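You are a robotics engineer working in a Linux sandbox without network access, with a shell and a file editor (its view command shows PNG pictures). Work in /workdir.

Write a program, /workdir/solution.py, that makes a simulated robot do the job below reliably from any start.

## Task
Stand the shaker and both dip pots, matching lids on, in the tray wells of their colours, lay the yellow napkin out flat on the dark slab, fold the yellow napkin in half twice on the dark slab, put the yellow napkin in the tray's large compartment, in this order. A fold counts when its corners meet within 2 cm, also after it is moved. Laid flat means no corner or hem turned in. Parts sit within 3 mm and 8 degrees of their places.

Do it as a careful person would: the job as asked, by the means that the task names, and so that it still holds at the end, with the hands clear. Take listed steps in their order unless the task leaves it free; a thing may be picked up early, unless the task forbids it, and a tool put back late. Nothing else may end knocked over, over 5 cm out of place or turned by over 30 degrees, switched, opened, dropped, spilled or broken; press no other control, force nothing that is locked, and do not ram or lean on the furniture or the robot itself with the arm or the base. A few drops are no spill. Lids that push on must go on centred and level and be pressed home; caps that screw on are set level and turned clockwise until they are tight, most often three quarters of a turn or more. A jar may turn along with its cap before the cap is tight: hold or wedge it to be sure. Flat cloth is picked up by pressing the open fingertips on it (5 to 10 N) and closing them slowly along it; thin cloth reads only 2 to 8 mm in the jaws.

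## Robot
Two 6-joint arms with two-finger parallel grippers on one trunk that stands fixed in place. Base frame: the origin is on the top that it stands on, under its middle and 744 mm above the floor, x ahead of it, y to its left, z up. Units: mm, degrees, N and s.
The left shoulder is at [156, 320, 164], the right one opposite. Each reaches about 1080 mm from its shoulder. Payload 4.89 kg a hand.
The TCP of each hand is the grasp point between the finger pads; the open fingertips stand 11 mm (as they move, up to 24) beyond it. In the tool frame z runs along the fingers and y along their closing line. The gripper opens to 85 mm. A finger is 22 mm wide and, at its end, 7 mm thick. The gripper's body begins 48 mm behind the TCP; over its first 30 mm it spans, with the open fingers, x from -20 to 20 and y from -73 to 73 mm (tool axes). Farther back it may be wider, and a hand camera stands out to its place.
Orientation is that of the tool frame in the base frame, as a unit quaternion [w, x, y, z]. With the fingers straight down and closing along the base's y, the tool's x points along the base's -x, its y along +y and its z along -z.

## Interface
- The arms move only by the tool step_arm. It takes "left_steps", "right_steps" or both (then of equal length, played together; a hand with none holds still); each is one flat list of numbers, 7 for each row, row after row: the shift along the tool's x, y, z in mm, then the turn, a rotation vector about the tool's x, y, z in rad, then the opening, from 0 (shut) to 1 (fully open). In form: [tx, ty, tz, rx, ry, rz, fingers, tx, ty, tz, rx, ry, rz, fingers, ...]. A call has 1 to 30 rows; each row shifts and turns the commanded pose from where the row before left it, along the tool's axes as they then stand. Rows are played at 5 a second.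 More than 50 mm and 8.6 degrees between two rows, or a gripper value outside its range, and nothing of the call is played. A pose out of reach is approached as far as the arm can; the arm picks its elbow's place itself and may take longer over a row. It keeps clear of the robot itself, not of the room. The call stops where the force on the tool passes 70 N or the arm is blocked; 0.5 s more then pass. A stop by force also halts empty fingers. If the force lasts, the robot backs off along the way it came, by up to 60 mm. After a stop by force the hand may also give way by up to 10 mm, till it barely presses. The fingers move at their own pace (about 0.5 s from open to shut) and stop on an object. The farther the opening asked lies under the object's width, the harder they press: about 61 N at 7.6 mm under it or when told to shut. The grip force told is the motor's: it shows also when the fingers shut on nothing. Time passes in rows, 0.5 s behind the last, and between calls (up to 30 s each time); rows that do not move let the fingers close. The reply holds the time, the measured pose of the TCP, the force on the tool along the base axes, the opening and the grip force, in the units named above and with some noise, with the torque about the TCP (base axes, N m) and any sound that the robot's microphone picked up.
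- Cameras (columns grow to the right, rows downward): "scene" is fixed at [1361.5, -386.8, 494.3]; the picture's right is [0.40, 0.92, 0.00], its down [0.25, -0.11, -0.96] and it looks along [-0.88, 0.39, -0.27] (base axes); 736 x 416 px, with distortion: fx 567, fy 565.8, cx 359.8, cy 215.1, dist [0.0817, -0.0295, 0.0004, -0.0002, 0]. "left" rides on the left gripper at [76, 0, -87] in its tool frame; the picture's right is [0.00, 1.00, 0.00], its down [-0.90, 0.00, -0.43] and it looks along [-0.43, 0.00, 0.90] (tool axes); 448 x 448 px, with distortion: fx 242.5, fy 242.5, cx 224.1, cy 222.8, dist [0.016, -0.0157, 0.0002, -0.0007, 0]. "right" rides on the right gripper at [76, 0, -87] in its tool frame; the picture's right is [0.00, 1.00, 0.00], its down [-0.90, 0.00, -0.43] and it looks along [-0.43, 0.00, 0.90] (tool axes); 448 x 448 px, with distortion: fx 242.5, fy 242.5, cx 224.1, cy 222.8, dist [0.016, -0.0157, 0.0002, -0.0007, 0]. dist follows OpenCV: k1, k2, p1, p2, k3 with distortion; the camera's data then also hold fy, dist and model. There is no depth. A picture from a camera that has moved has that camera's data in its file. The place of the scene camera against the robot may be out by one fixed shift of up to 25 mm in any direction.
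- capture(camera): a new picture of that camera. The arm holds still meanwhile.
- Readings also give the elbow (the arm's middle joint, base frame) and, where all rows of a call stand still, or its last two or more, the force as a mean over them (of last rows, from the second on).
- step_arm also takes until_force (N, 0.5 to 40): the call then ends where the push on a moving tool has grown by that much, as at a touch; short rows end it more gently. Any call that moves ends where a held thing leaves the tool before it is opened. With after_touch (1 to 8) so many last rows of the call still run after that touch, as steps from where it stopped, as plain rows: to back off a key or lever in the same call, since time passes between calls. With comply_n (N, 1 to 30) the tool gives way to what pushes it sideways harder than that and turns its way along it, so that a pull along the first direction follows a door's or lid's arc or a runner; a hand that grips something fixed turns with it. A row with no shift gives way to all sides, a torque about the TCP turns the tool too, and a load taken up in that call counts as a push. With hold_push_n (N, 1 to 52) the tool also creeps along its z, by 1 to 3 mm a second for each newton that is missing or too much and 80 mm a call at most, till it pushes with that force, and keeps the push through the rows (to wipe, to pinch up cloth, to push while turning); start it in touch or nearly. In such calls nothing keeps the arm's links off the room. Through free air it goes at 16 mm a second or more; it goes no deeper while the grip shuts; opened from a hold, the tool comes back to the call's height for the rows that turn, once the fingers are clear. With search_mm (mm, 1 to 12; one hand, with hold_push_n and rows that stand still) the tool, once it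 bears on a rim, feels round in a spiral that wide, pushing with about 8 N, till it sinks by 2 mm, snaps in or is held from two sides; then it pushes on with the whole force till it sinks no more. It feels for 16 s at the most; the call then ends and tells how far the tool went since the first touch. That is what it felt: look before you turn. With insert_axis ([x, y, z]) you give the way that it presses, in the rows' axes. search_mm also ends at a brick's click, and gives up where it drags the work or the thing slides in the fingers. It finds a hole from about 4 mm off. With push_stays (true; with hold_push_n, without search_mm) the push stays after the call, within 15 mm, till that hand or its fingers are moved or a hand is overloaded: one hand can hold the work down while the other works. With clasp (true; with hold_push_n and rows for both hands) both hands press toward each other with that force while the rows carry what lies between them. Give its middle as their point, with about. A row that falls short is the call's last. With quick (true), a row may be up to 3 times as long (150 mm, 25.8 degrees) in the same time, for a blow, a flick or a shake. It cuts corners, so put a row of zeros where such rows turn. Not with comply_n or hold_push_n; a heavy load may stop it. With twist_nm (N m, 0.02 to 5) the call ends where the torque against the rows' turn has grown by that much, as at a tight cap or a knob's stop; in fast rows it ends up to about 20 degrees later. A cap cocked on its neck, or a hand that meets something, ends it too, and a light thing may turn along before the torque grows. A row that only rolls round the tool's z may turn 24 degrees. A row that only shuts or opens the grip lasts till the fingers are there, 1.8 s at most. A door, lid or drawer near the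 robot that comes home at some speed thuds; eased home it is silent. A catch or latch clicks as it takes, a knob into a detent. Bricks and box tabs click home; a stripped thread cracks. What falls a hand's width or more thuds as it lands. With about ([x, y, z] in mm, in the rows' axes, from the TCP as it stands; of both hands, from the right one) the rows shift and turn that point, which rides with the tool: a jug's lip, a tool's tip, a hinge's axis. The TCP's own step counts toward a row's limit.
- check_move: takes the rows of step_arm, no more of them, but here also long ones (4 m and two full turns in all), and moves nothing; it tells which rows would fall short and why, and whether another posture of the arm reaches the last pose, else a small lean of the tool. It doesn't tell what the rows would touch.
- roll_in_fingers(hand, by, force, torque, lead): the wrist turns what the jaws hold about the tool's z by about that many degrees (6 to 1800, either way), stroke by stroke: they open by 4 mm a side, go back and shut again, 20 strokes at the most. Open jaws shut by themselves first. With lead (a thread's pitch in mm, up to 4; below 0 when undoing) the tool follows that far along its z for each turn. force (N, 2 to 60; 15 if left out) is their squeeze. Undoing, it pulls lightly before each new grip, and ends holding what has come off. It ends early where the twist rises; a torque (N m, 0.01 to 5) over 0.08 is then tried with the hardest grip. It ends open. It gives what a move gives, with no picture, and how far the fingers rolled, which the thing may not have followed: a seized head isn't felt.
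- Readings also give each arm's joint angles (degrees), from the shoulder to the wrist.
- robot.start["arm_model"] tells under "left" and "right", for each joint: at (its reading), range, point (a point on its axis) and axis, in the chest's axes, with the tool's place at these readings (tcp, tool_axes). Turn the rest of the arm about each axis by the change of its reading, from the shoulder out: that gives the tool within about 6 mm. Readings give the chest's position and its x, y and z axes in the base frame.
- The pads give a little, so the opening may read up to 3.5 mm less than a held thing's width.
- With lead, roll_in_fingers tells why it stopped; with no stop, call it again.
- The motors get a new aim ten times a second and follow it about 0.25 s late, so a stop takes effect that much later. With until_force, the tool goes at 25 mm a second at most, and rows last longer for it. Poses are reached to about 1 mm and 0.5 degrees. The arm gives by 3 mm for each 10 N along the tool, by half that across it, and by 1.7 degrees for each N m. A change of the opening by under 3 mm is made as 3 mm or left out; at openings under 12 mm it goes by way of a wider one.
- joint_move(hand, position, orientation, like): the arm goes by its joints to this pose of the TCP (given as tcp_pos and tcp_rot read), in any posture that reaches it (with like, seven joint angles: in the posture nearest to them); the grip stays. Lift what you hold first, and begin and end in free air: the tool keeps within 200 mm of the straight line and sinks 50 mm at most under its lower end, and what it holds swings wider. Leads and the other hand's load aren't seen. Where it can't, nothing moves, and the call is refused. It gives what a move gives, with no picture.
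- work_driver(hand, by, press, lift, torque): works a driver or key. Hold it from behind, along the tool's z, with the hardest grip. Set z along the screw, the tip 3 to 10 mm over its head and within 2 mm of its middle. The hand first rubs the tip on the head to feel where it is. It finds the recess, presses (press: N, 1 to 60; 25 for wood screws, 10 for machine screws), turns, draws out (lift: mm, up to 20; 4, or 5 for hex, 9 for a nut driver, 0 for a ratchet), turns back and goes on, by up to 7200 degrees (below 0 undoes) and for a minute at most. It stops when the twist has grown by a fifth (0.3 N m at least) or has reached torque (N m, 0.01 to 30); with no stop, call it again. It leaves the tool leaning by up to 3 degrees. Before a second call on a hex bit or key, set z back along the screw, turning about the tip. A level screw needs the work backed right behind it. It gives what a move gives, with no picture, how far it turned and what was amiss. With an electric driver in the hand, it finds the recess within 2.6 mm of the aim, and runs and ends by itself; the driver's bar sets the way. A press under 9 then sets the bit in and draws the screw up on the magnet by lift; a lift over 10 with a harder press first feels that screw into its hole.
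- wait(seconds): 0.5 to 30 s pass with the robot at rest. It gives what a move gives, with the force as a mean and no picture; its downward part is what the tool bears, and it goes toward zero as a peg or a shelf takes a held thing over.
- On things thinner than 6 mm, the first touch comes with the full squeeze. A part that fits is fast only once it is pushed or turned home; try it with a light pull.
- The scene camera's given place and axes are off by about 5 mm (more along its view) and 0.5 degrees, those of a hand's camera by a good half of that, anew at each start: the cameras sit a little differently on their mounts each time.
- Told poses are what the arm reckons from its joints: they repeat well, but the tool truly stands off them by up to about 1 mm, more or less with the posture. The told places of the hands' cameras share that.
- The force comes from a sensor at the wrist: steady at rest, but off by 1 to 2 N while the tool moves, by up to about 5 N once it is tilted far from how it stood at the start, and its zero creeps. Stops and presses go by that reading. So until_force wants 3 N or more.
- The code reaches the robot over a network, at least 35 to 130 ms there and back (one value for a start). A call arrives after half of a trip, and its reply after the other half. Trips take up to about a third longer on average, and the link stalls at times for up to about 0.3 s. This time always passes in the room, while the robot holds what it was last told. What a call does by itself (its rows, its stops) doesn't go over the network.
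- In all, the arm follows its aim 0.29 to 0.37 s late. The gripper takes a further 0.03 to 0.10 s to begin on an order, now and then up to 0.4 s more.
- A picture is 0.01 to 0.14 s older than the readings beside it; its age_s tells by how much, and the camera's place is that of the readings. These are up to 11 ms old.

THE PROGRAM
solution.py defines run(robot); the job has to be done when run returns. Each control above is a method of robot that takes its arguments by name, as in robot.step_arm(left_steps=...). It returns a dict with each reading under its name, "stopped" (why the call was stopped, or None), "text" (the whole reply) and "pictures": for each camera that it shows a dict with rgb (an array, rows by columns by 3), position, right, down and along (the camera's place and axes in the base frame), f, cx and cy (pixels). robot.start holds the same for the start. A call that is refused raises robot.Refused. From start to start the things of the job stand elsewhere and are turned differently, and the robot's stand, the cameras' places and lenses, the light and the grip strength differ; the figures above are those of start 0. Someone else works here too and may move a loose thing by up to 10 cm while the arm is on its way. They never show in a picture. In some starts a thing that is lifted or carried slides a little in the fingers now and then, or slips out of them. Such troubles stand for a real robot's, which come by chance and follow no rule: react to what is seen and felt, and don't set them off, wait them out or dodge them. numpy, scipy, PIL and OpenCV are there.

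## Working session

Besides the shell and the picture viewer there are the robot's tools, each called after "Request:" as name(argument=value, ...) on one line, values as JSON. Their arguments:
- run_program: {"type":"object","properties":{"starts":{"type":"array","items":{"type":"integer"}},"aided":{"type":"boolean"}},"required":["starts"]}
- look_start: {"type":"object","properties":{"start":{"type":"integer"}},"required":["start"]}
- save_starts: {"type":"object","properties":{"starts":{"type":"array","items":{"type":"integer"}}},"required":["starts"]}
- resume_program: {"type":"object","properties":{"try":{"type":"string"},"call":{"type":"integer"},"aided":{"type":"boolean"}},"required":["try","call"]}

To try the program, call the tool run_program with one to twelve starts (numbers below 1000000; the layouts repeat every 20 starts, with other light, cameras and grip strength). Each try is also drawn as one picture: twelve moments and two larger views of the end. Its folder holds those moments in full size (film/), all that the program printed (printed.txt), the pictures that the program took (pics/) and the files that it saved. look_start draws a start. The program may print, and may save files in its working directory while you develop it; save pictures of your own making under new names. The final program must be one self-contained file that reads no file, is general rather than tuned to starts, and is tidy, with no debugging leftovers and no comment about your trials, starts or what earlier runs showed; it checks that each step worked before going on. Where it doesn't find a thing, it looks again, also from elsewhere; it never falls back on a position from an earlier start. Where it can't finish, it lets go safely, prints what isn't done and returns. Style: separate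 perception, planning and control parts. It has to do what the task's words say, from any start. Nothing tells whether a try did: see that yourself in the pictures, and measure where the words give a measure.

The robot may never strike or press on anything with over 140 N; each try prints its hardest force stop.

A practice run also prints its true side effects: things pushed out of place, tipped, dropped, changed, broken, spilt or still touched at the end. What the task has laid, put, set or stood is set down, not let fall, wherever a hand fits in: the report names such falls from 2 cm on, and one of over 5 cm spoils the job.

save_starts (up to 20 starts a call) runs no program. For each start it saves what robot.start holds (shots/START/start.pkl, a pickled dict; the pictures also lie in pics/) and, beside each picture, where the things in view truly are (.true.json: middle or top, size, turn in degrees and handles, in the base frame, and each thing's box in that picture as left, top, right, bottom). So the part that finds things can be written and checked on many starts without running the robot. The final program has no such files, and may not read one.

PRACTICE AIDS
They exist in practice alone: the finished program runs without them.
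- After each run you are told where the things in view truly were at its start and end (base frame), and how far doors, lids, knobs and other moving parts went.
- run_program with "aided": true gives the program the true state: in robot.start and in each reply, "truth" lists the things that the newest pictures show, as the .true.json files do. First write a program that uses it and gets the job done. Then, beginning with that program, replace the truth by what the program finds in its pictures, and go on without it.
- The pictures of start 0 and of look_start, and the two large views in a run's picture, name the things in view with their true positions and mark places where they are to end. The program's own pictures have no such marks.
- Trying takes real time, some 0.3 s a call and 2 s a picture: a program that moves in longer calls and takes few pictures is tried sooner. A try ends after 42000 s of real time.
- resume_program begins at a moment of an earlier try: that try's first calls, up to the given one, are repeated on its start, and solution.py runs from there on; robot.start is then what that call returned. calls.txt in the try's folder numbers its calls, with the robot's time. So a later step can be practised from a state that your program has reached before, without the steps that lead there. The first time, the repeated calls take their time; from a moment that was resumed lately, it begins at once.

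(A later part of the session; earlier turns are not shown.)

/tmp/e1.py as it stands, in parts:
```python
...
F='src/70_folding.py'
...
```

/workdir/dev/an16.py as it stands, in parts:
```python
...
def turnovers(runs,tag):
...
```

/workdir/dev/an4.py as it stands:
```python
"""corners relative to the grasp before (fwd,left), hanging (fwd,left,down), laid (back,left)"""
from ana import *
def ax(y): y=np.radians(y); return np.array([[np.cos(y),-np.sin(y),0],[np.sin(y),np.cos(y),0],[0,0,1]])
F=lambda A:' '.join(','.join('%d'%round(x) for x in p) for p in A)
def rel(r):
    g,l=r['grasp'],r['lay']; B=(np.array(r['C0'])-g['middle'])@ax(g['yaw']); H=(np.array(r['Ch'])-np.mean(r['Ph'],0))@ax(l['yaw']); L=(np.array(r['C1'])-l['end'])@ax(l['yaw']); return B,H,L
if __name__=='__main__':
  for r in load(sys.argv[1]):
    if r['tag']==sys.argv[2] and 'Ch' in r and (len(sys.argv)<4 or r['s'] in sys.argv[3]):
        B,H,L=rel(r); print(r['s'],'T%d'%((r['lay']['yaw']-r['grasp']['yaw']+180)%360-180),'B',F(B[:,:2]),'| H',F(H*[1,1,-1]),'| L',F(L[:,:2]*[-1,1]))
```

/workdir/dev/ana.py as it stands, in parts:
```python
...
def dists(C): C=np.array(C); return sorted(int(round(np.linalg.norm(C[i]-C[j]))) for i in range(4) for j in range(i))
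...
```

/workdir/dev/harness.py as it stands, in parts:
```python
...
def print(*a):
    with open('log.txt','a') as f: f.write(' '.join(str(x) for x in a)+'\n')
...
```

```bash
cd /workdir && cat src/55_eyes.py src/60_rigid.py; cat dev/mk.sh dev/mt.sh; cat dev/harness.py
```

```text
class Eyes:
    """Takes the hand cameras to where they are needed, and keeps the site up to date with what they show."""

    CALIBRATION_VIEWS = ((-90, 400, 17), (0, 430, 40), (90, 400, 17), (180, 330, 5))  # yaw, distance, tilt
    THINGS = (("red", "pot"), ("green", "pot"), ("red", "lid"), ("green", "lid"), ("grey", "shaker"))

    def __init__(self, arms):
        self.arms, self.planner, self.site = arms, arms.planner, arms.planner.site
        self.mounts = {hand: np.zeros(6) for hand in HANDS}
        self.whites = {hand: 1.0 for hand in HANDS}
        self.overviews = []

    def view(self, hand):
        own, other = (arm_shape(side, self.arms.joints(side))[1] for side in (hand, OTHER[hand]))
        return View(self.arms.picture(hand), self.mounts[hand], self.whites[hand], joined(part(own, ARM), other, TRUNK))

    def aim_at(self, target, distance, hands=None, yaws=range(0, 360, 20), tilts=(17, 32, 2), sight=17):
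        """Brings a camera to look at a place, from above if it can. Returns its hand, or None."""
        hands = hands or (HANDS if target[1] > 150 else HANDS[::-1])
        for tilt, hand, _ in itertools.product(tilts, hands, range(2)):
            rots = np.array([tool_rot(yaw, tilt) for yaw in yaws])
            pose = self.planner.view_pose(hand, np.asarray(target, float), distance, self.arms.joints(hand), rots, sight)
            if pose is not None:
                try:
                    self.arms.travel({hand: pose}, cone=view_cone(pose, target))
                    return hand
                except NoWay:
                    continue
        return None

    def look(self, target, distance, **how):
        """A view of a place, in a list that is empty if no camera gets there."""
        hand = self.aim_at(target, distance, **how)
        return [self.view(hand)] if hand else []

    def _assume_wall(self, normal):
        """Till the table's end has been seen, the room is taken to end where the left arm does."""
        links = arm_shape("left", self.arms.joints("left"))[1]
        self.site.wall = normal, (np.maximum(links.starts @ normal, links.ends @ normal) + links.radii).max() + 18

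    def _slab_pictures(self, hand, slab):
        """Pictures of the whole slab from all sides, and close ones of its front corners."""
        for yaw, distance, tilt in self.CALIBRATION_VIEWS:
            if self.aim_at(slab.centre, distance, [hand], MIRROR[hand][1] * (yaw + np.arange(-40, 41, 20)), (tilt, 17)):
                yield self.arms.picture(hand)
        for left in (0.65, -0.65):
            if self.aim_at(slab.centre + slab.half * slab.axes() @ [0.8, left, 0], 280, [hand], slab.yaw + np.arange(-40, 41, 20)):
                yield self.arms.picture(hand)

    def find_bearings(self):
        """Finds the slab, and by its edges the table's height and how the cameras truly sit."""
        self._assume_wall(np.array([0.0, 1.0, 0.0]))
        slab = first(find_slab(view) for side in (-40, 140, -200) for view in self.look((320, side, 0), 520))
        if slab is None:
            raise Trouble("the dark slab isn't to be seen")
        self._assume_wall(slab.axes()[:, 1])
        pictures = [(hand, picture) for hand in HANDS[::-1] for picture in self._slab_pictures(hand, slab)]
        self.site.slab, self.mounts = calibrate(pictures, slab)
        self.site.level = self.site.slab.centre[2]
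        views = {hand: [View(picture, self.mounts[hand]) for side, picture in pictures if side == hand] for hand in HANDS}
        self.whites = {hand: table_white(views[hand], self.site.slab) if views[hand] else 1.0 for hand in HANDS}
        self.site.brink = find_brink(views["left"] + views["right"], self.site.slab)
        if self.site.brink is None:
            raise Trouble("the table's front edge isn't to be seen")

    def survey(self):
        """Looks over the whole table, each time from other places, and finds its end."""
        slab, self.overviews = self.site.slab, []
        for ahead, left in ((0, 430), (-200, 130), (20, -130), (-200, -350), (60, -450)):
            target = slab.centre + slab.axes() @ at_height((ahead, left) + self.planner.random.uniform(-30, 30, 2), 0)
            self.overviews += self.look(target, 500)
        self.site.wall = find_wall(self.overviews, slab) or self.site.wall

    def take_stock(self):
        """Finds the tray and all things anew, and makes sure of each from close by."""
        self.survey()
        site, grid = self.site, self.site.grid()
        pattern = site.tray or tray_from_wells(site.level * UP, at_height((2 * WELL_PITCH, 0), site.level), 90)
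        guess = find_tray(self.overviews, grid, pattern, ["well", "pot", "lid"] if site.tray else ["well"])
        tray = guess and first(measure_tray(view, guess) for view in self.look(guess.wells["grey"].foot, 290))
        if tray is None:
            raise Trouble("the tray isn't to be seen")
        site.tray, site.things = tray, {key: in_place(tray, key) for key in site.seated}
        for key in self.THINGS:
            if key not in site.seated:
                guesses = likely_things(self.overviews, grid, site.free_room(grid) < 20, *key, tray.scale)
                guesses = [guess._replace(foot=site.ground(guess.foot)) for guess in guesses] + [in_place(tray, key)]
                found = first(measure_thing(view, guess) for guess in guesses for view in self.look(guess.circle(), 270))
                if found:
                    site.things[key] = found

    def see_napkin(self, place, reach):
        """The napkin from above, which is thought to lie within a reach of a place; else it is sought farther."""
        site, views = self.site, []
        squarely = site.slab.yaw + np.add.outer((0, 90, 180, 270), (-15, 0, 15)).ravel()
        for distance, off in ((max(2.35 * reach, 280), 0), (520, 0), (520, 130), (520, 130), (520, 200)):
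            target = site.ground(place[:2] + off * heading(self.planner.random.uniform(0, 360)))
            views += (self.look(target, distance, yaws=squarely, tilts=(8, 20), sight=8)
                      or self.look(target, distance, tilts=(8, 20, 32), sight=8))
            grid = level_grid(place, 600, 1.0, site.ground(place)[2] + 3)
            napkin = views and find_napkin(views, grid, site.on_tray(grid))
            if napkin:
                return napkin
        raise Trouble("the napkin isn't to be seen")


# ======================================================================================
# The job: shaker, pots and lids
# ======================================================================================

class Setting:
    """Stands the shaker and the pots in their wells and puts the lids on."""

    ORDER = (("grey", "shaker"), ("red", "pot"), ("green", "pot"), ("red", "lid"), ("green", "lid"))
    TRIES, WAYS = 5, 9

    def __init__(self, eyes):
        self.eyes, self.arms, self.planner, self.site = eyes, eyes.arms, eyes.planner, eyes.site

    def run(self):
        """Returns the things that are not in their places."""
        seated, stale = self.site.seated, True
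        for key in self.ORDER:
            for _ in range(self.TRIES):
                if key in seated or key[1] == "lid" and (key[0], "pot") not in seated:
                    break
                try:
                    if stale:
                        self.eyes.take_stock()
                    self.bring(key)
                    seated.append(key)
                    stale = False
                except Trouble as trouble:
                    print("%s %s: %s" % (*key, trouble))
                    self.arms.let_go()
                    self.planner.unreached.clear()
                    stale = True
        return [key for key in self.ORDER if key not in seated]

    def bring(self, key):
        """Takes a thing to its place by the first way that the arms can go. One that sits askew is gripped anew."""
        if key not in self.site.things:
            raise Trouble("it isn't to be seen")
        holder, askew = holder_of(self.site.tray, key), False
        for _ in range(self.WAYS):
            thing = self.site.things[key]
            plan = None if askew else self.plan(thing, holder.seat())
            try:
                if plan is None:
                    self.pass_over(thing, holder.seat())
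                elif self.carry(thing, holder.seat(), *plan, holder):
                    return
            except NoWay:
                continue
            askew = plan is not None
        raise Trouble("it doesn't come home")

    def plan(self, thing, foot):
        return self.planner.transfer(thing, foot, {hand: self.arms.joints(hand) for hand in HANDS})

    def pass_over(self, thing, goal):
        """Stands a thing on a bare part of the slab, where it can be gripped anew."""
        for view in self.eyes.look(self.site.slab.centre, 480):
            for spot in bare_spots(view, self.site):
                plan = self.plan(thing, spot)
                if plan and self.plan(thing._replace(foot=spot), goal):
                    return self.carry(thing, spot, *plan)
        raise Trouble("no arm reaches both it and its place")

    def carry(self, thing, foot, hand, take_rot, put_rot, holder=None):
        """Takes a thing to a place, or into its holder there. Returns whether it is seen and felt to sit right."""
        thing = self.take(hand, thing, take_rot)
        try:
            self.hover(hand, thing._replace(foot=foot), put_rot)
            if holder:
                foot = self.measure([self.eyes.view(hand)], holder).seat()
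            proud = self.put(hand, thing._replace(foot=foot), put_rot, holder)
        except Trouble:
            if self.holds(hand, thing):
                self.hover(hand, thing, take_rot)
                self.put(hand, thing, take_rot)
            raise
        thing = self.site.things[thing.key] = thing._replace(foot=foot)
        views = self.eyes.look(thing.circle(), 250, hands=(hand, OTHER[hand]))
        thing = self.site.things[thing.key] = self.measure(views, thing)
        print("put", thing.key, hand, round(np.degrees(np.arcsin(put_rot[2, 0]))), round(proud, 1), round(span(thing.foot, foot), 1), thing.kind == "lid" and sits_level(*views, thing))  # DEBUG
        return span(thing.foot, foot) < (6.5 if proud < 2 else 4) and (thing.kind != "lid" or sits_level(*views, thing))

    def hover(self, hand, thing, rot):
        look, *descent = [{hand: pose} for pose in grip_line(thing, rot, self.site.level)]
        self.arms.travel(look, descent)

    @staticmethod
    def measure(views, thing):
        seen = first(measure_thing(view, thing) for view in views)
        if seen is None:
            raise Trouble("the %s %s isn't where it should be" % thing.key)
        return seen

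    def holds(self, hand, thing):
        return abs(self.arms.width(hand) - thing.shape.width) < 5.5

    def take(self, hand, thing, rot):
        """Looks at a thing once more, grips it and lifts it. Returns it as it stood."""
        self.hover(hand, thing, rot)
        thing = self.measure([self.eyes.view(hand)], thing)
        look, over, near, hold = grip_line(thing, rot, self.site.level)
        wide = min(thing.shape.width + GRIP_MARGIN, FULL_OPENING)
        self.arms.move({hand: (over, wide)}, {hand: near}, step=30)
        met = self.arms.glide({hand: hold}, step=5, until_force=6)
        if not met:
            self.arms.grip({hand: thing.shape.width - 10})
        if met or not self.holds(hand, thing):
            self.arms.grip({hand: wide})
            self.arms.move({hand: near}, {hand: over}, {hand: look})
            raise Trouble("the fingers didn't get round it")
        self.arms.move({hand: near}, step=13)
        self.arms.move({hand: over}, {hand: look}, step=35)
        return thing

    def put(self, hand, thing, rot, holder=None):
        """Sets the held thing down on its foot's place and lets go. Returns how much too high it came to rest."""
        arms = self.arms
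        look, over, near, hold = grip_line(thing, rot, self.site.level)
        if not self.holds(hand, thing):
            raise Trouble("it slipped out of the fingers")
        arms.move({hand: over}, {hand: near}, step=30)
        proud = self.lower(hand, hold)
        if holder and proud > 0.4 * thing.shape.height:
            raise Trouble("it has shifted in the fingers")
        if holder and proud > 2:
            proud = self.feel_in(hand, hold, proud)
        arms.grip({hand: thing.shape.width + 16})
        arms.move({hand: shifted(arms.aim[hand], 26 * UP)}, {hand: over}, *[{hand: (look, FULL_OPENING)}] * 3, step=30)
        return proud

    def feel_in(self, hand, hold, proud):
        """Tries the places round a pose for one where the thing sinks in. With none, it has only slid in the fingers."""
        for aside in (*2.4 * spokes(6)[[0, 3, 1, 4, 2, 5]] @ turn(UP, bearing(hold.rot[:, 1]) + 90).T, 0):
            now = self.lower(hand, shifted(hold, aside))
            print("nudge", round(proud, 1), round(now, 1))  # DEBUG
            if now < proud - 2:
                break
        return now

    def lower(self, hand, hold):
        """Brings a hand over a pose, and down till it bears on something. Returns how far above the pose that is."""
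        arms, raised = self.arms, shifted(self.arms.aim[hand], 2 * UP)
        arms.glide({hand: raised}, {hand: Pose(at_height(hold.pos, raised.pos[2]), hold.rot)})
        arms.touch(hand, raised.pos[2] - hold.pos[2] + 5, step=1.5)
        return arms.pose(hand).pos[2] - hold.pos[2]
#!/bin/bash
# usage: dev/mk.sh files...   builds solution.py from src (all but 90_run) + harness + files
cd /workdir; cat $(ls src/*.py | grep -v 90_) dev/harness.py "$@" > solution.py; python3 -m py_compile solution.py
python3 dev/undef.py
#!/bin/bash
cd /workdir; rm -rf /tmp/mock/000_start3; dev/mk.sh "$@"; MOCK=1 python3 dev/mock.py 3 runs/021_start303/cap001.pk | tail -4; grep -E "TROUBLE|Error|line " /tmp/mock/000_start3/log.txt | tail -4 | cut -c1-200; wc -l /tmp/mock/000_start3/rec.jsonl

# ---------------- dev harness ----------------
import os, pickle, time, traceback, builtins
def print(*a):
    with open('log.txt','a') as f: f.write(' '.join(str(x) for x in a)+'\n')
def startno(): return int(os.getcwd().split('start')[-1].split('_')[0]) if 'start' in os.getcwd() else 0
def runno(): return int(os.path.basename(os.getcwd()).split('_')[0])
def things(r):
    t=r.get('truth') or []
    return {x['name']:x for x in (t if isinstance(t,list) else t['things'])}
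class Proxy:
    def __init__(s,r):
        s._r=r; s.start=r.start; s.Refused=r.Refused; s.n=0; s.truth=things(r.start); s.npic=0; s.last=r.start
    def __getattr__(s,name):
        f=getattr(s._r,name)
        def call(**kw):
            r=f(**kw); s.n+=1
            if name=='check_move':
                if 'every row' not in r['text']: print('   check',r['text'][:200])
                return r
            s.truth.update(things(r)); s.fresh=things(r)
            if name=='capture':
                s.npic+=1
                pickle.dump({'pic':r['pictures'][kw['camera']],'truth':things(r),'cam':kw['camera'],'read':{k:v for k,v in s.last.items() if k not in('pictures','truth','text')}},open('cap%03d.pk'%s.npic,'wb'))
                print('  #%d cap%03d %s'%(s.n,s.npic,kw['camera']))
            else:
                s.last=r
                hs=[h for h in HANDS if h+'_steps' in kw] or HANDS
                print('  #%d t%.1f'%(s.n,r['time']),name[:4],*['%s %s F%s w%.1f g%.0f'%(h[0].upper(),r[h+'_tcp_pos'],r[h+'_ft_force'],r[h+'_width'],r[h+'_grip_force']) for h in hs],(r['stopped'] or '')[:110], r.get('sound') or '')
            return r
        return call
def save(n,im): cv2.imwrite(n+'.png',im[...,::-1])
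def run(robot):
    t0=time.time()
    try: main(Proxy(robot))
    except Exception:
        print(traceback.format_exc()); builtins.print('EXC',traceback.format_exc()[-300:])
    print('real',round(time.time()-t0))
def report_rigid(robot):
    T=robot.truth
    if 'bamboo tasting tray' not in T: return
    tr=T['bamboo tasting tray']; sc=tr['size'][1]/322; A=turn(UP,tr['yaw']); z=tr['foot_top_z'][0]
    print('RIGID',*['%.1f/z%d/t%d'%(span(T[n]['centre'],T[n[:-4]]['centre'] if 'lid' in n else tr['centre']+A@[k*74.5,114.4,0]*sc),T[n]['foot_top_z'][0]-z,T[n]['tilt']) for n,k in(('pepper shaker',0),('salsa pot',-1),('guacamole pot',1),('salsa pot lid',-1),('guacamole pot lid',1)) if n in T])
def start_eyes(robot):
    eyes=Eyes(Arms(robot,Planner(Site()))); eyes.find_bearings(); pickle.dump((tuple(eyes.site.slab),eyes.mounts,eyes.whites),open('eyes.pk','wb')); return eyes
def nap_truth(robot):
    t=robot.truth['yellow napkin']; C=np.array(t['own_corners']); D=sorted(int(np.linalg.norm(C[i]-C[j])) for i in range(4) for j in range(i))
    return t,C,D
def note(robot,tag,nap):
    t,C,D=nap_truth(robot); Q=nap.corners(); print('tag',robot.npic,tag)
    print('>',tag,'open',t['lies_open'],'top',round(t['top_z']-C[:,2].min()),'D',[d for d in D if d<100] or D[:4],'vis',[int(span(a,b)) for a,b in zip(Q,np.roll(Q,1,0))],[int(-nap.depth(q)) for q in Q],round(nap.area**.5))
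    return t,C,D
```

```bash
cd /workdir/dev && cat an16.py && python3 an16.py f2 037 | head -40
```

```text
"""turnover: measured tips against truth, and what happened to each corner. frame: x inward from the grasp, y toward the open side (f2)"""
from an4 import *
from data import *
globals().update({k:v for k,v in src().items() if k[0]!='_'})
def nap(r): O=np.array(r['outline']); return Napkin(np.stack([O,(O+np.roll(O,-1,0))/2],1).reshape(-1,2))
def turnovers(runs,tag):
  for run in runs:
    R=load(run)
    for p,r in zip(R,R[1:]):
        if r['tag']==tag and r.get('kind')=='Turnover' and 'Cd' in r and dists(r['C1'])[1 if tag=='f1' else -1]<26:
            g=r['grasp']; y=r['lay']['yaw']; yaw=g['yaw']+((y-g['yaw']+180)%360-180)/2; A=ax(yaw); B,S,Dn,L=[((np.array(r[k])-g['middle'])@A) for k in('C0','Cr','Cd','C1')]; n=nap(p)
            axis,T=n.ends(yaw); T=(T.reshape(4,2)@turn(UP,axis)[:2,:2].T-g['middle'][:2])@A[:2,:2]; e=(np.array(r['lay']['end'])-g['middle'])@A; O=(n.outline-g['middle'][:2])@A[:2,:2]; tw=yaw-g['yaw']
            if tag=='f2' and B[:,1].mean()<0:
                for X in(B,S,Dn,L,T,O): X[:,1]*=-1
                e[1]*=-1; T=T[[1,0,3,2]]; tw=-tw
            o=np.argsort(B[:,0]); m,f=[x[np.argsort(B[x,1])] for x in (o[:2],o[2:])]; o=[*m,*f]
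            yield dict(s=r['s'],B=B[o],S=S[o],D=Dn[o],L=L[o],T=T,e=e,O=O,lean=r['leans'][1],tw=tw,half=g['half'],r=r)
if __name__=='__main__':
  for d in turnovers(sys.argv[2:],sys.argv[1]):
    B,L=d['B'],d['L']; print(d['s'],d['lean'],'tw%.1f'%d['tw'],'h%d'%d['half'],'T',F(d['T']),'| B',F(B),'| e',F([d['e'][:2]]),'| mv',F((L-B*[-1,1,1]-d['e'])[:2,:2]),'fx',F((L-B)[2:,:2]),'| err',F([(L[:2]-L[2:]).mean(0)[:2]]))
1920 -10 tw-0.7 h66 T -26,-80 -19,80 297,-77 298,80 | B -23,77,-7 -13,80,11 298,78,0 300,82,-1 | e 274,0 | mv -8,0 1,0 fx -1,1 -1,2 | err -9,-3
1948 40 tw-0.1 h63 T -24,-77 -26,78 296,-82 299,75 | B -26,76,5 -23,77,-8 302,71,1 295,76,1 | e 272,-3 | mv 7,-1 3,0 fx 2,0 2,0 | err 0,0
1974 10 tw-0.2 h63 T -28,-77 -21,77 296,-78 295,77 | B -22,75,0 -20,80,-6 296,76,1 295,77,11 | e 270,0 | mv 5,1 4,1 fx 4,0 4,2 | err -3,1
1996 10 tw-1.4 h65 T -22,-79 -19,79 299,-79 297,80 | B -24,76,-6 -25,79,-7 302,74,1 293,80,9 | e 275,0 | mv 7,-3 4,-2 fx -3,2 -1,1 | err 9,-4
2003 40 tw-0.7 h62 T -21,-76 -22,76 296,-82 298,75 | B -24,77,-7 -22,78,6 301,73,1 298,76,1 | e 273,-1 | mv 1,6 8,4 fx -4,-11 -4,-11 | err 5,18
2039 25 tw0.3 h65 T -25,-79 -23,79 295,-71 291,78 | B -22,76,-2 -20,81,-6 294,78,0 292,79,1 | e 267,-1 | mv 7,0 -1,0 fx -1,2 3,1 | err -2,-3
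2047 40 tw-0.5 h65 T -17,-79 -19,79 294,-79 299,77 | B -15,82,-1 -15,82,-15 299,73,2 300,80,0 | e 274,-2 | mv 5,-2 9,-1 fx 2,0 1,0 | err -5,2
2062 10 tw-0.2 h64 T -19,-78 -19,78 300,-82 299,75 | B -5,68,1 -25,81,-9 300,71,1 292,77,4 | e 277,-3 | mv 21,1 3,-3 fx 1,1 1,1 | err 6,-4
2085 10 tw0.8 h62 T -29,-77 -18,77 292,-81 297,77 | B -21,71,-6 -20,82,-12 298,75,9 298,78,0 | e 269,0 | mv 7,-3 6,-4 fx 4,0 3,-2 | err -6,-2
2112 40 tw-0.3 h62 T -26,-76 -19,76 295,-79 299,78 | B -20,77,-4 -19,80,-10 300,74,0 300,77,9 | e 273,2 | mv 5,-2 4,0 fx 1,1 0,3 | err -3,2
2135 40 tw-0.9 h63 T -27,-78 -21,77 290,-77 290,76 | B -23,78,-5 -19,79,2 289,68,7 292,78,1 | e 264,-1 | mv 9,2 18,-2 fx 13,-1 8,0 | err -3,5
2158 25 tw-0.8 h63 T -24,-77 -21,78 297,-81 301,79 | B -20,79,-1 -21,80,-9 301,73,0 299,78,8 | e 275,2 | mv 9,-5 2,-3 fx -9,-9 -9,-7 | err 11,9
```

```bash
cd /workdir && cat src/20_napkin.py
```

```text
# ======================================================================================
# Perception: the napkin
# ======================================================================================

# A straight stretch of the outline, with the cloth on its left; `square` tells at which ends it makes a right angle.
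Edge = namedtuple("Edge", "start end square")


def fit_line(points):
    """A place on the line through points, and its direction from the first of them toward the last."""
    direction, place = cv2.fitLine(points.astype(np.float32), cv2.DIST_L1, 0, 0.01, 0.01).reshape(2, 2).astype(float)
    return place, direction * np.copysign(1, direction @ (points[-1] - points[0]))


def find_napkin(views, grid, on_wood):
    """The napkin on a grid of 1 mm, if the views show all of it. `on_wood` marks where the ground is yellowish too."""
    colours = np.array([cv2.GaussianBlur(view.colours(grid), (5, 5), 1.0) for view in views])
    seen = np.isfinite(colours).all(-1)
    colours = np.take_along_axis(np.nan_to_num(colours), seen.argmax(0)[None, ..., None], axis=0)[0]
    red, green, blue = np.moveaxis(tone(colours), -1, 0)
    gold = (green - blue) * (red - green > -0.04) * (red - green < 0.8 * (green - blue))
    full = np.sort(gold, axis=None)[-9000]
    cloth = np.uint8(gold > full * np.where(on_wood, 0.76, 0.5))
    cloth = cv2.morphologyEx(cv2.morphologyEx(cloth, cv2.MORPH_OPEN, disc(3)), cv2.MORPH_CLOSE, disc(5))
    outlines = cv2.findContours(cloth, cv2.RETR_EXTERNAL, cv2.CHAIN_APPROX_NONE)[0]
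    if full < 0.55 or not outlines:
        return None
    cells = tuple(max(outlines, key=cv2.contourArea)[:, 0, ::-1].T)
    napkin = Napkin(grid[cells][:, :2])
    return napkin if napkin.area > 8000 and ndimage.binary_erosion(seen.any(0), iterations=3)[cells].all() else None


class Napkin:
    """The napkin as its outline, which runs counterclockwise, shows it from above."""

    def __init__(self, outline):
        self.outline = outline
        self.contour = outline.astype(np.float32)
        moments = cv2.moments(self.contour[:, None])
        self.area = moments["m00"]
        self.centre = np.array([moments["m10"], moments["m01"]]) / self.area

    def depth(self, place):
        """How far a place lies inside the outline."""
        return cv2.pointPolygonTest(self.contour, (float(place[0]), float(place[1])), True)

    def chord(self, place, direction):
        """How far the cloth reaches back (below 0) and ahead from a place along a direction."""
        offsets = self.outline - place
        sides = offsets @ left_of(direction) > 0
        crossings = offsets[sides != np.roll(sides, 1)] @ direction
        if self.depth(place) < 1:
            return np.zeros(2)
        return np.array([crossings[crossings < 0].max(), crossings[crossings > 0].min()])

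    def edges(self, band):
        """The straight stretches of the outline, cut to where a band of this depth along them is all cloth."""
        bends = cv2.approxPolyDP(self.contour, 8, True)[:, 0]
        marks = sorted(np.linalg.norm(self.outline - bend, axis=1).argmin() for bend in bends)
        for begin, end in zip(marks, marks[1:] + [marks[0] + len(self.outline)]):
            points = self.outline.take(range(begin + 8, end - 8), axis=0, mode="wrap")
            if len(points) > 50:
                place, along = fit_line(points)
                rim, shallow, middle, deep = (self.chord(place + depth * left_of(along), along) for depth in (6, 25, band, 85))
                back, ahead = max(rim[0], shallow[0], middle[0]), min(rim[1], shallow[1], middle[1])
                square = (abs(deep - shallow) < 14) & (abs(middle - shallow) < 12) & (abs(rim - shallow) < 25)
                yield Edge(place + back * along, place + ahead * along, square)

    def hems(self, yaw, side):
        """The boxes of the whole cloth behind each hem that lies open from corner to corner and faces about a heading."""
        for start, end, _ in self.edges(25):
            facing = bearing(end - start) - 90
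            if self.area > 0.55 * side ** 2 and 0.8 * side < span(start, end) < 1.08 * side and abs(wrap(facing - yaw)) < 50:
                yield (start + end) / 2 - side / 2 * heading(facing), facing, side, span(start, end)

    def corners(self):
        """The corners of the four-sided figure that the outline follows best."""
        corners = cv2.boxPoints(cv2.minAreaRect(self.contour)).astype(float)
        for reach in (40, 14, 7):
            lines = []
            for start, end in zip(corners, np.roll(corners, -1, axis=0)):
                along, offsets = unit(end - start), self.outline - (start + end) / 2
                near = (abs(offsets @ along) < 0.4 * span(start, end)) & (abs(offsets @ left_of(along)) < reach)
                place, along = fit_line(self.outline[near]) if near.sum() > 30 else (start, along)
                lines.append([*left_of(along), -left_of(along) @ place])
            crossings = np.cross(np.roll(lines, 1, axis=0), lines)
            corners = crossings[:, :2] / crossings[:, 2:]
        return corners

    def box(self, yaw):
        """The smallest rectangle round the outline: its middle, its axis nearest to a heading, its length that way, its width."""
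        centre, sides, angle = cv2.minAreaRect(self.contour)
        axis = yaw + wrap(angle - yaw, 90)
        return (np.array(centre), axis, *(sides if abs(wrap(axis - angle, 180)) < 45 else sides[::-1]))

    def ends(self, yaw):
        """The box's axis nearest to a heading, and the tips in that axis's frame: those behind and ahead, right and left."""
        axis, tips = self.box(yaw)[1], []
        for signs in itertools.product((-1, 1), repeat=2):
            points = self.outline @ turn(UP, axis)[:2, :2] * signs
            near = np.linalg.norm(points - points[points.sum(1).argmax()], axis=1) < 12
            tips.append(signs * points[near].max(0))
        return axis, np.reshape(tips, (2, 2, 2))

    def is_flat(self, slack=1.0):
        """Whether it shows as a full square, with no corner or hem turned in. `slack` widens the limits."""
        corners, (centre, yaw, *sides) = self.corners(), self.box(0)
        chords = np.array([[np.ptp(self.chord(centre + aside * heading(way + 90), heading(way)))
                            for aside in np.linspace(-1, 1, 5) * (width / 2 - 28)] for way, width in zip((yaw + 90, yaw), sides)])
        flaws = (np.ptp(chords, axis=1).max() / 15, np.ptp(chords.mean(1)) / 10, -min(map(self.depth, corners)) / 11.5,
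                 abs(span(*corners[::2]) - span(*corners[1::2])) / 25,
                 (1.007 - self.area / cv2.contourArea(corners.astype(np.float32))) / 0.01)
        return max(flaws) < slack

    def tips(self, way, inset):
        """Places so far behind the outline's tips, with the headings of these, from the tip that lies some way on."""
        for off in (0, 90, -90, 180):
            offsets = self.outline - self.centre
            tip = self.outline[(offsets @ heading(way + off) + np.linalg.norm(offsets, axis=1)).argmax()]
            near = self.outline[np.linalg.norm(self.outline - tip, axis=1) < 1.3 * inset]
            outward = unit(tip - near.mean(0))
            if self.depth(tip - inset * outward) > 10:
                yield tip - inset * outward, bearing(outward)
```

```bash
cd /workdir/dev && cat > an17.py <<'E'
from an16 import *
for d in turnovers(sys.argv[2:],sys.argv[1]):
    B,S,Dn,L=d['B'],d['S'],d['D'],d['L']; r=d['r']; g=r['grasp']
    print(d['s'],'lean',g['lean'],r['leans'],[tuple(h[1:]) for h in r['holds'].values()],'hang%.0f'%g['hang'],'| S-B',F((S-B)[2:,:2]),'D-S',F((Dn-S)[2:,:2]),'L-D',F((L-Dn)[2:,:2]),'| mvS',F((S-B)[:2,:2]),'w',[round(p[2],1) for p in r['pinches'][0]],'err',F([(L[:2]-L[2:]).mean(0)[:2]]),'max',round(dists(r['C1'])[-1]))
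E
python3 an17.py f2 035 036 037
```

```text
1716 lean -40 [0, 10] [(-90, 15), (90, -30)] hang140 | S-B 0,-1 0,0 D-S 3,1 1,0 L-D -1,0 -1,0 | mvS 9,-3 9,-2 w [2.1, 2.1] err -1,4 max 14
1727 lean -55 [0, 40] [(-90, -15), (90, -15)] hang141 | S-B 0,0 0,0 D-S 0,0 0,0 L-D 0,1 0,1 | mvS 3,-1 7,-2 w [2.0, 2.0] err -7,2 max 9
1763 lean -55 [0, 40] [(-90, -15), (90, -15)] hang140 | S-B 0,0 0,0 D-S 4,1 4,0 L-D 0,0 0,0 | mvS 6,0 6,-1 w [2.4, 1.9] err -9,0 max 13
1824 lean -55 [0, 40] [(-90, 0), (-90, 30)] hang141 | S-B 0,0 0,0 D-S 0,0 0,1 L-D 3,1 3,0 | mvS 8,-3 9,-3 w [2.4, 1.9] err 10,-5 max 17
1846 lean -55 [0, 40] [(-90, -15), (-90, 30)] hang138 | S-B 0,0 0,0 D-S 1,0 0,2 L-D 4,0 5,0 | mvS 7,-3 7,-2 w [2.0, 2.0] err -1,-5 max 10
1870 lean -55 [0, 25] [(90, 30), (90, 0)] hang139 | S-B 0,0 0,0 D-S 6,0 3,-1 L-D -1,1 -1,1 | mvS 5,-2 8,-1 w [1.9, 2.6] err -6,4 max 14
1893 lean -55 [0, 25] [(-90, 0), (-90, 30)] hang142 | S-B 0,0 0,0 D-S 1,0 1,0 L-D 0,1 0,1 | mvS 11,-4 8,-7 w [2.0, 2.0] err 7,-6 max 14
1917 lean -55 [0, 40] [(-90, -15), (90, -15)] hang136 | S-B 0,0 0,0 D-S 1,0 3,0 L-D 2,1 2,1 | mvS 8,-1 9,-3 w [2.0, 2.0] err 4,-7 max 17
1920 lean -55 [-20, -10] [(-90, -15), (90, -15)] hang137 | S-B 0,0 0,0 D-S -1,1 -1,2 L-D 0,0 0,0 | mvS 13,-2 8,-1 w [2.1, 2.3] err -9,-3 max 12
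1948 lean -55 [0, 40] [(-90, -15), (90, -15)] hang136 | S-B 0,0 0,0 D-S 1,0 2,0 L-D 1,0 0,0 | mvS 7,-1 8,0 w [1.9, 1.9] err 0,0 max 12
1974 lean -55 [0, 10] [(-90, -15), (-90, 30)] hang135 | S-B 0,0 0,0 D-S 4,0 4,1 L-D 0,0 0,1 | mvS 7,0 7,-1 w [2.0, 2.4] err -3,1 max 8
1996 lean -55 [0, 10] [(-90, 0), (-90, 30)] hang137 | S-B 0,0 0,0 D-S -3,2 -2,1 L-D 0,0 1,0 | mvS 4,-5 4,-5 w [1.9, 1.9] err 9,-4 max 16
2003 lean -30 [0, 40] [(-90, 0), (90, -30)] hang136 | S-B -7,-16 -6,-16 D-S 0,0 0,1 L-D 2,5 1,4 | mvS 19,0 15,-3 w [2.6, 2.0] err 5,18 max 20
2039 lean -55 [0, 25] [(90, 30), (90, 0)] hang134 | S-B 0,0 0,0 D-S -1,1 3,1 L-D 0,1 0,0 | mvS 6,-3 8,-3 w [1.9, 1.9] err -2,-3 max 11
2047 lean -55 [0, 40] [(-90, -15), (90, -15)] hang137 | S-B 0,0 0,0 D-S 3,0 1,0 L-D -1,0 0,0 | mvS 6,-2 0,-1 w [2.0, 2.0] err -5,2 max 8
2062 lean -55 [0, 10] [(-90, -15), (90, -15)] hang138 | S-B 0,0 0,0 D-S 0,1 1,1 L-D 1,0 0,0 | mvS -7,1 8,-5 w [1.9, 1.9] err 6,-4 max 14
2085 lean -55 [0, 10] [(-90, -15), (90, -15)] hang134 | S-B 0,0 0,0 D-S 4,0 3,-1 L-D 0,0 0,-1 | mvS 7,-1 5,-3 w [2.0, 2.0] err -6,-2 max 11
2112 lean -55 [0, 40] [(-90, -15), (90, -15)] hang136 | S-B 0,0 0,0 D-S 1,1 0,2 L-D 0,0 0,1 | mvS 7,-1 6,-2 w [1.9, 1.9] err -3,2 max 9
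2135 lean -40 [0, 40] [(-90, -30), (90, 0)] hang132 | S-B 0,0 0,0 D-S 7,-1 3,0 L-D 6,-1 5,1 | mvS 9,-1 6,-3 w [2.0, 2.0] err -3,5 max 15
2158 lean -30 [0, 25] [(-90, 0), (90, -30)] hang138 | S-B -8,-7 -8,-7 D-S -1,-2 0,0 L-D 0,0 -1,0 | mvS 11,-3 16,-6 w [8.8, 2.0] err 11,9 max 18
```

```bash
cd /workdir && for s in 2003 2158 2135; do echo == $s; grep -nE "check|^>|napkin:|fell|tag .* w[rd]f2" runs/037_start$s/log.txt | cut -c1-190 | head -24; done
```

```text
== 2003
148:> s open 0.44 top 26 D [80] vis [323, 274, 305, 175] [30, 152, 4, 1] 206
174:> s open 0.69 top 25 D [97] vis [186, 322, 267, 311] [-2, 5, 3, 5] 267
194:> sl open 0.69 top 35 D [102, 246, 270, 311] vis [318, 266, 311, 185] [6, 5, 3, -2] 266
221:> sh open 0.97 top 10 D [318, 321, 321, 326] vis [316, 314, 317, 324] [2, 2, 3, 5] 319
240:> sm open 0.97 top 17 D [317, 320, 323, 326] vis [315, 318, 315, 319] [3, 4, 0, 5] 318
265:> f1 open 0.49 top 16 D [3, 8] vis [321, 151, 318, 160] [4, -4, 3, 2] 224
288:> a open 0.5 top 20 D [3, 13] vis [152, 310, 160, 321] [-4, 8, 4, 4] 222
296:tag 57 wrf2
298:tag 58 wrf2
302:tag 59 wdf2
312:> f2 open 0.28 top 23 D [3, 6, 18, 18, 19, 20] vis [173, 170, 161, 158] [20, 0, 0, 0] 165
333:> b open 0.28 top 26 D [3, 5, 19, 20, 21, 23] vis [173, 156, 157, 179] [0, 0, 2, 25] 165
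== 2158
148:> s open 0.43 top 26 D [79] vis [329, 279, 287, 175] [31, 135, 4, 2] 208
177:> s open 0.69 top 21 D [103, 246, 265, 314] vis [325, 266, 314, 188] [3, 0, 6, 0] 267
198:> sl open 0.69 top 38 D [105, 250, 262, 310] vis [326, 257, 311, 185] [4, 0, 1, 3] 265
226:> sh open 0.97 top 7 D [314, 322, 323, 326] vis [317, 314, 315, 324] [5, 1, 4, 3] 319
246:> sm open 0.96 top 15 D [317, 317, 321, 326] vis [315, 307, 317, 317] [1, 1, 4, 6] 315
271:> f1 open 0.5 top 14 D [3, 9] vis [315, 156, 326, 157] [0, 3, 4, 0] 224
294:> a open 0.5 top 22 D [8, 9] vis [159, 312, 157, 318] [2, 4, 0, 1] 224
302:tag 57 wrf2
304:tag 58 wrf2
308:tag 59 wdf2
318:> f2 open 0.28 top 21 D [7, 8, 11, 15, 15, 17] vis [169, 171, 160, 162] [13, 2, 2, 4] 165
340:> b open 0.27 top 19 D [7, 10, 11, 15, 16, 18] vis [174, 156, 161, 167] [5, 1, 5, 13] 164
367:> in open 0.22 top 38 D [8, 9, 15, 19, 20, 20] vis [169, 164, 94, 177] [9, 2, 4, 12] 145
== 2135
153:> s open 0.44 top 25 D [80] vis [326, 273, 295, 174] [29, 142, 4, 2] 205
182:> s open 0.68 top 33 D [106, 239, 265, 308] vis [174, 330, 277, 306] [3, 8, 1, 8] 264
201:> sl open 0.67 top 39 D [108, 236, 270, 305] vis [174, 325, 275, 305] [1, 8, 4, 5] 262
230:> sh open 0.94 top 18 D [307, 315, 315, 321] vis [313, 320, 309, 306] [7, 1, 0, 3] 312
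250:> sm open 0.93 top 16 D [305, 315, 317, 326] vis [315, 319, 306, 302] [8, 2, 0, 2] 311
275:> f1 open 0.49 top 21 D [6, 13] vis [151, 308, 153, 327] [2, 0, 5, 3] 220
295:> a open 0.49 top 27 D [8, 12] vis [317, 152, 311, 155] [3, 3, 1, 5] 220
303:tag 57 wrf2
305:tag 58 wrf2
309:tag 59 wdf2
319:> f2 open 0.25 top 30 D [6, 6, 8, 9, 12, 14] vis [155, 166, 155, 158] [4, 3, 1, 1] 160
339:> b open 0.25 top 40 D [6, 9, 13, 13, 13, 15] vis [155, 161, 159, 154] [1, 3, 3, 7] 158
364:> in open 0.26 top 32 D [9, 9, 12, 13, 21, 21] vis [167, 158, 162, 161] [1, 4, 5, 9] 162
384:> b open 0.26 top 37 D [9, 12, 12, 13, 19, 21] vis [162, 160, 158, 158] [2, 5, 3, 7] 159
409:> in open 0.26 top 33 D [10, 12, 14, 15, 21, 23] vis [169, 161, 163, 160] [6, 5, 2, 10] 163
428:> b open 0.26 top 37 D [11, 12, 13, 14, 21, 24] vis [167, 161, 157, 161] [4, 4, 2, 11] 161
453:> in open 0.25 top 44 D [12, 13, 24, 26, 33, 37] vis [158, 162, 167, 152] [2, 4, 6, 4] 160
474:> b open 0.25 top 50 D [9, 12, 21, 23, 31, 36] vis [159, 163, 162, 152] [3, 5, 7, 5] 159
499:> in open 0.25 top 34 D [12, 15, 23, 33, 39, 40] vis [156, 159, 168, 155] [3, 3, 9, 2] 159
519:> b open 0.25 top 41 D [11, 13, 21, 32, 36, 38] vis [155, 157, 167, 156] [2, 3, 9, 3] 159
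543:> in open 0.25 top 33 D [6, 10, 11, 14, 16, 18] vis [157, 163, 146, 156] [4, 7, 2, 12] 153
```

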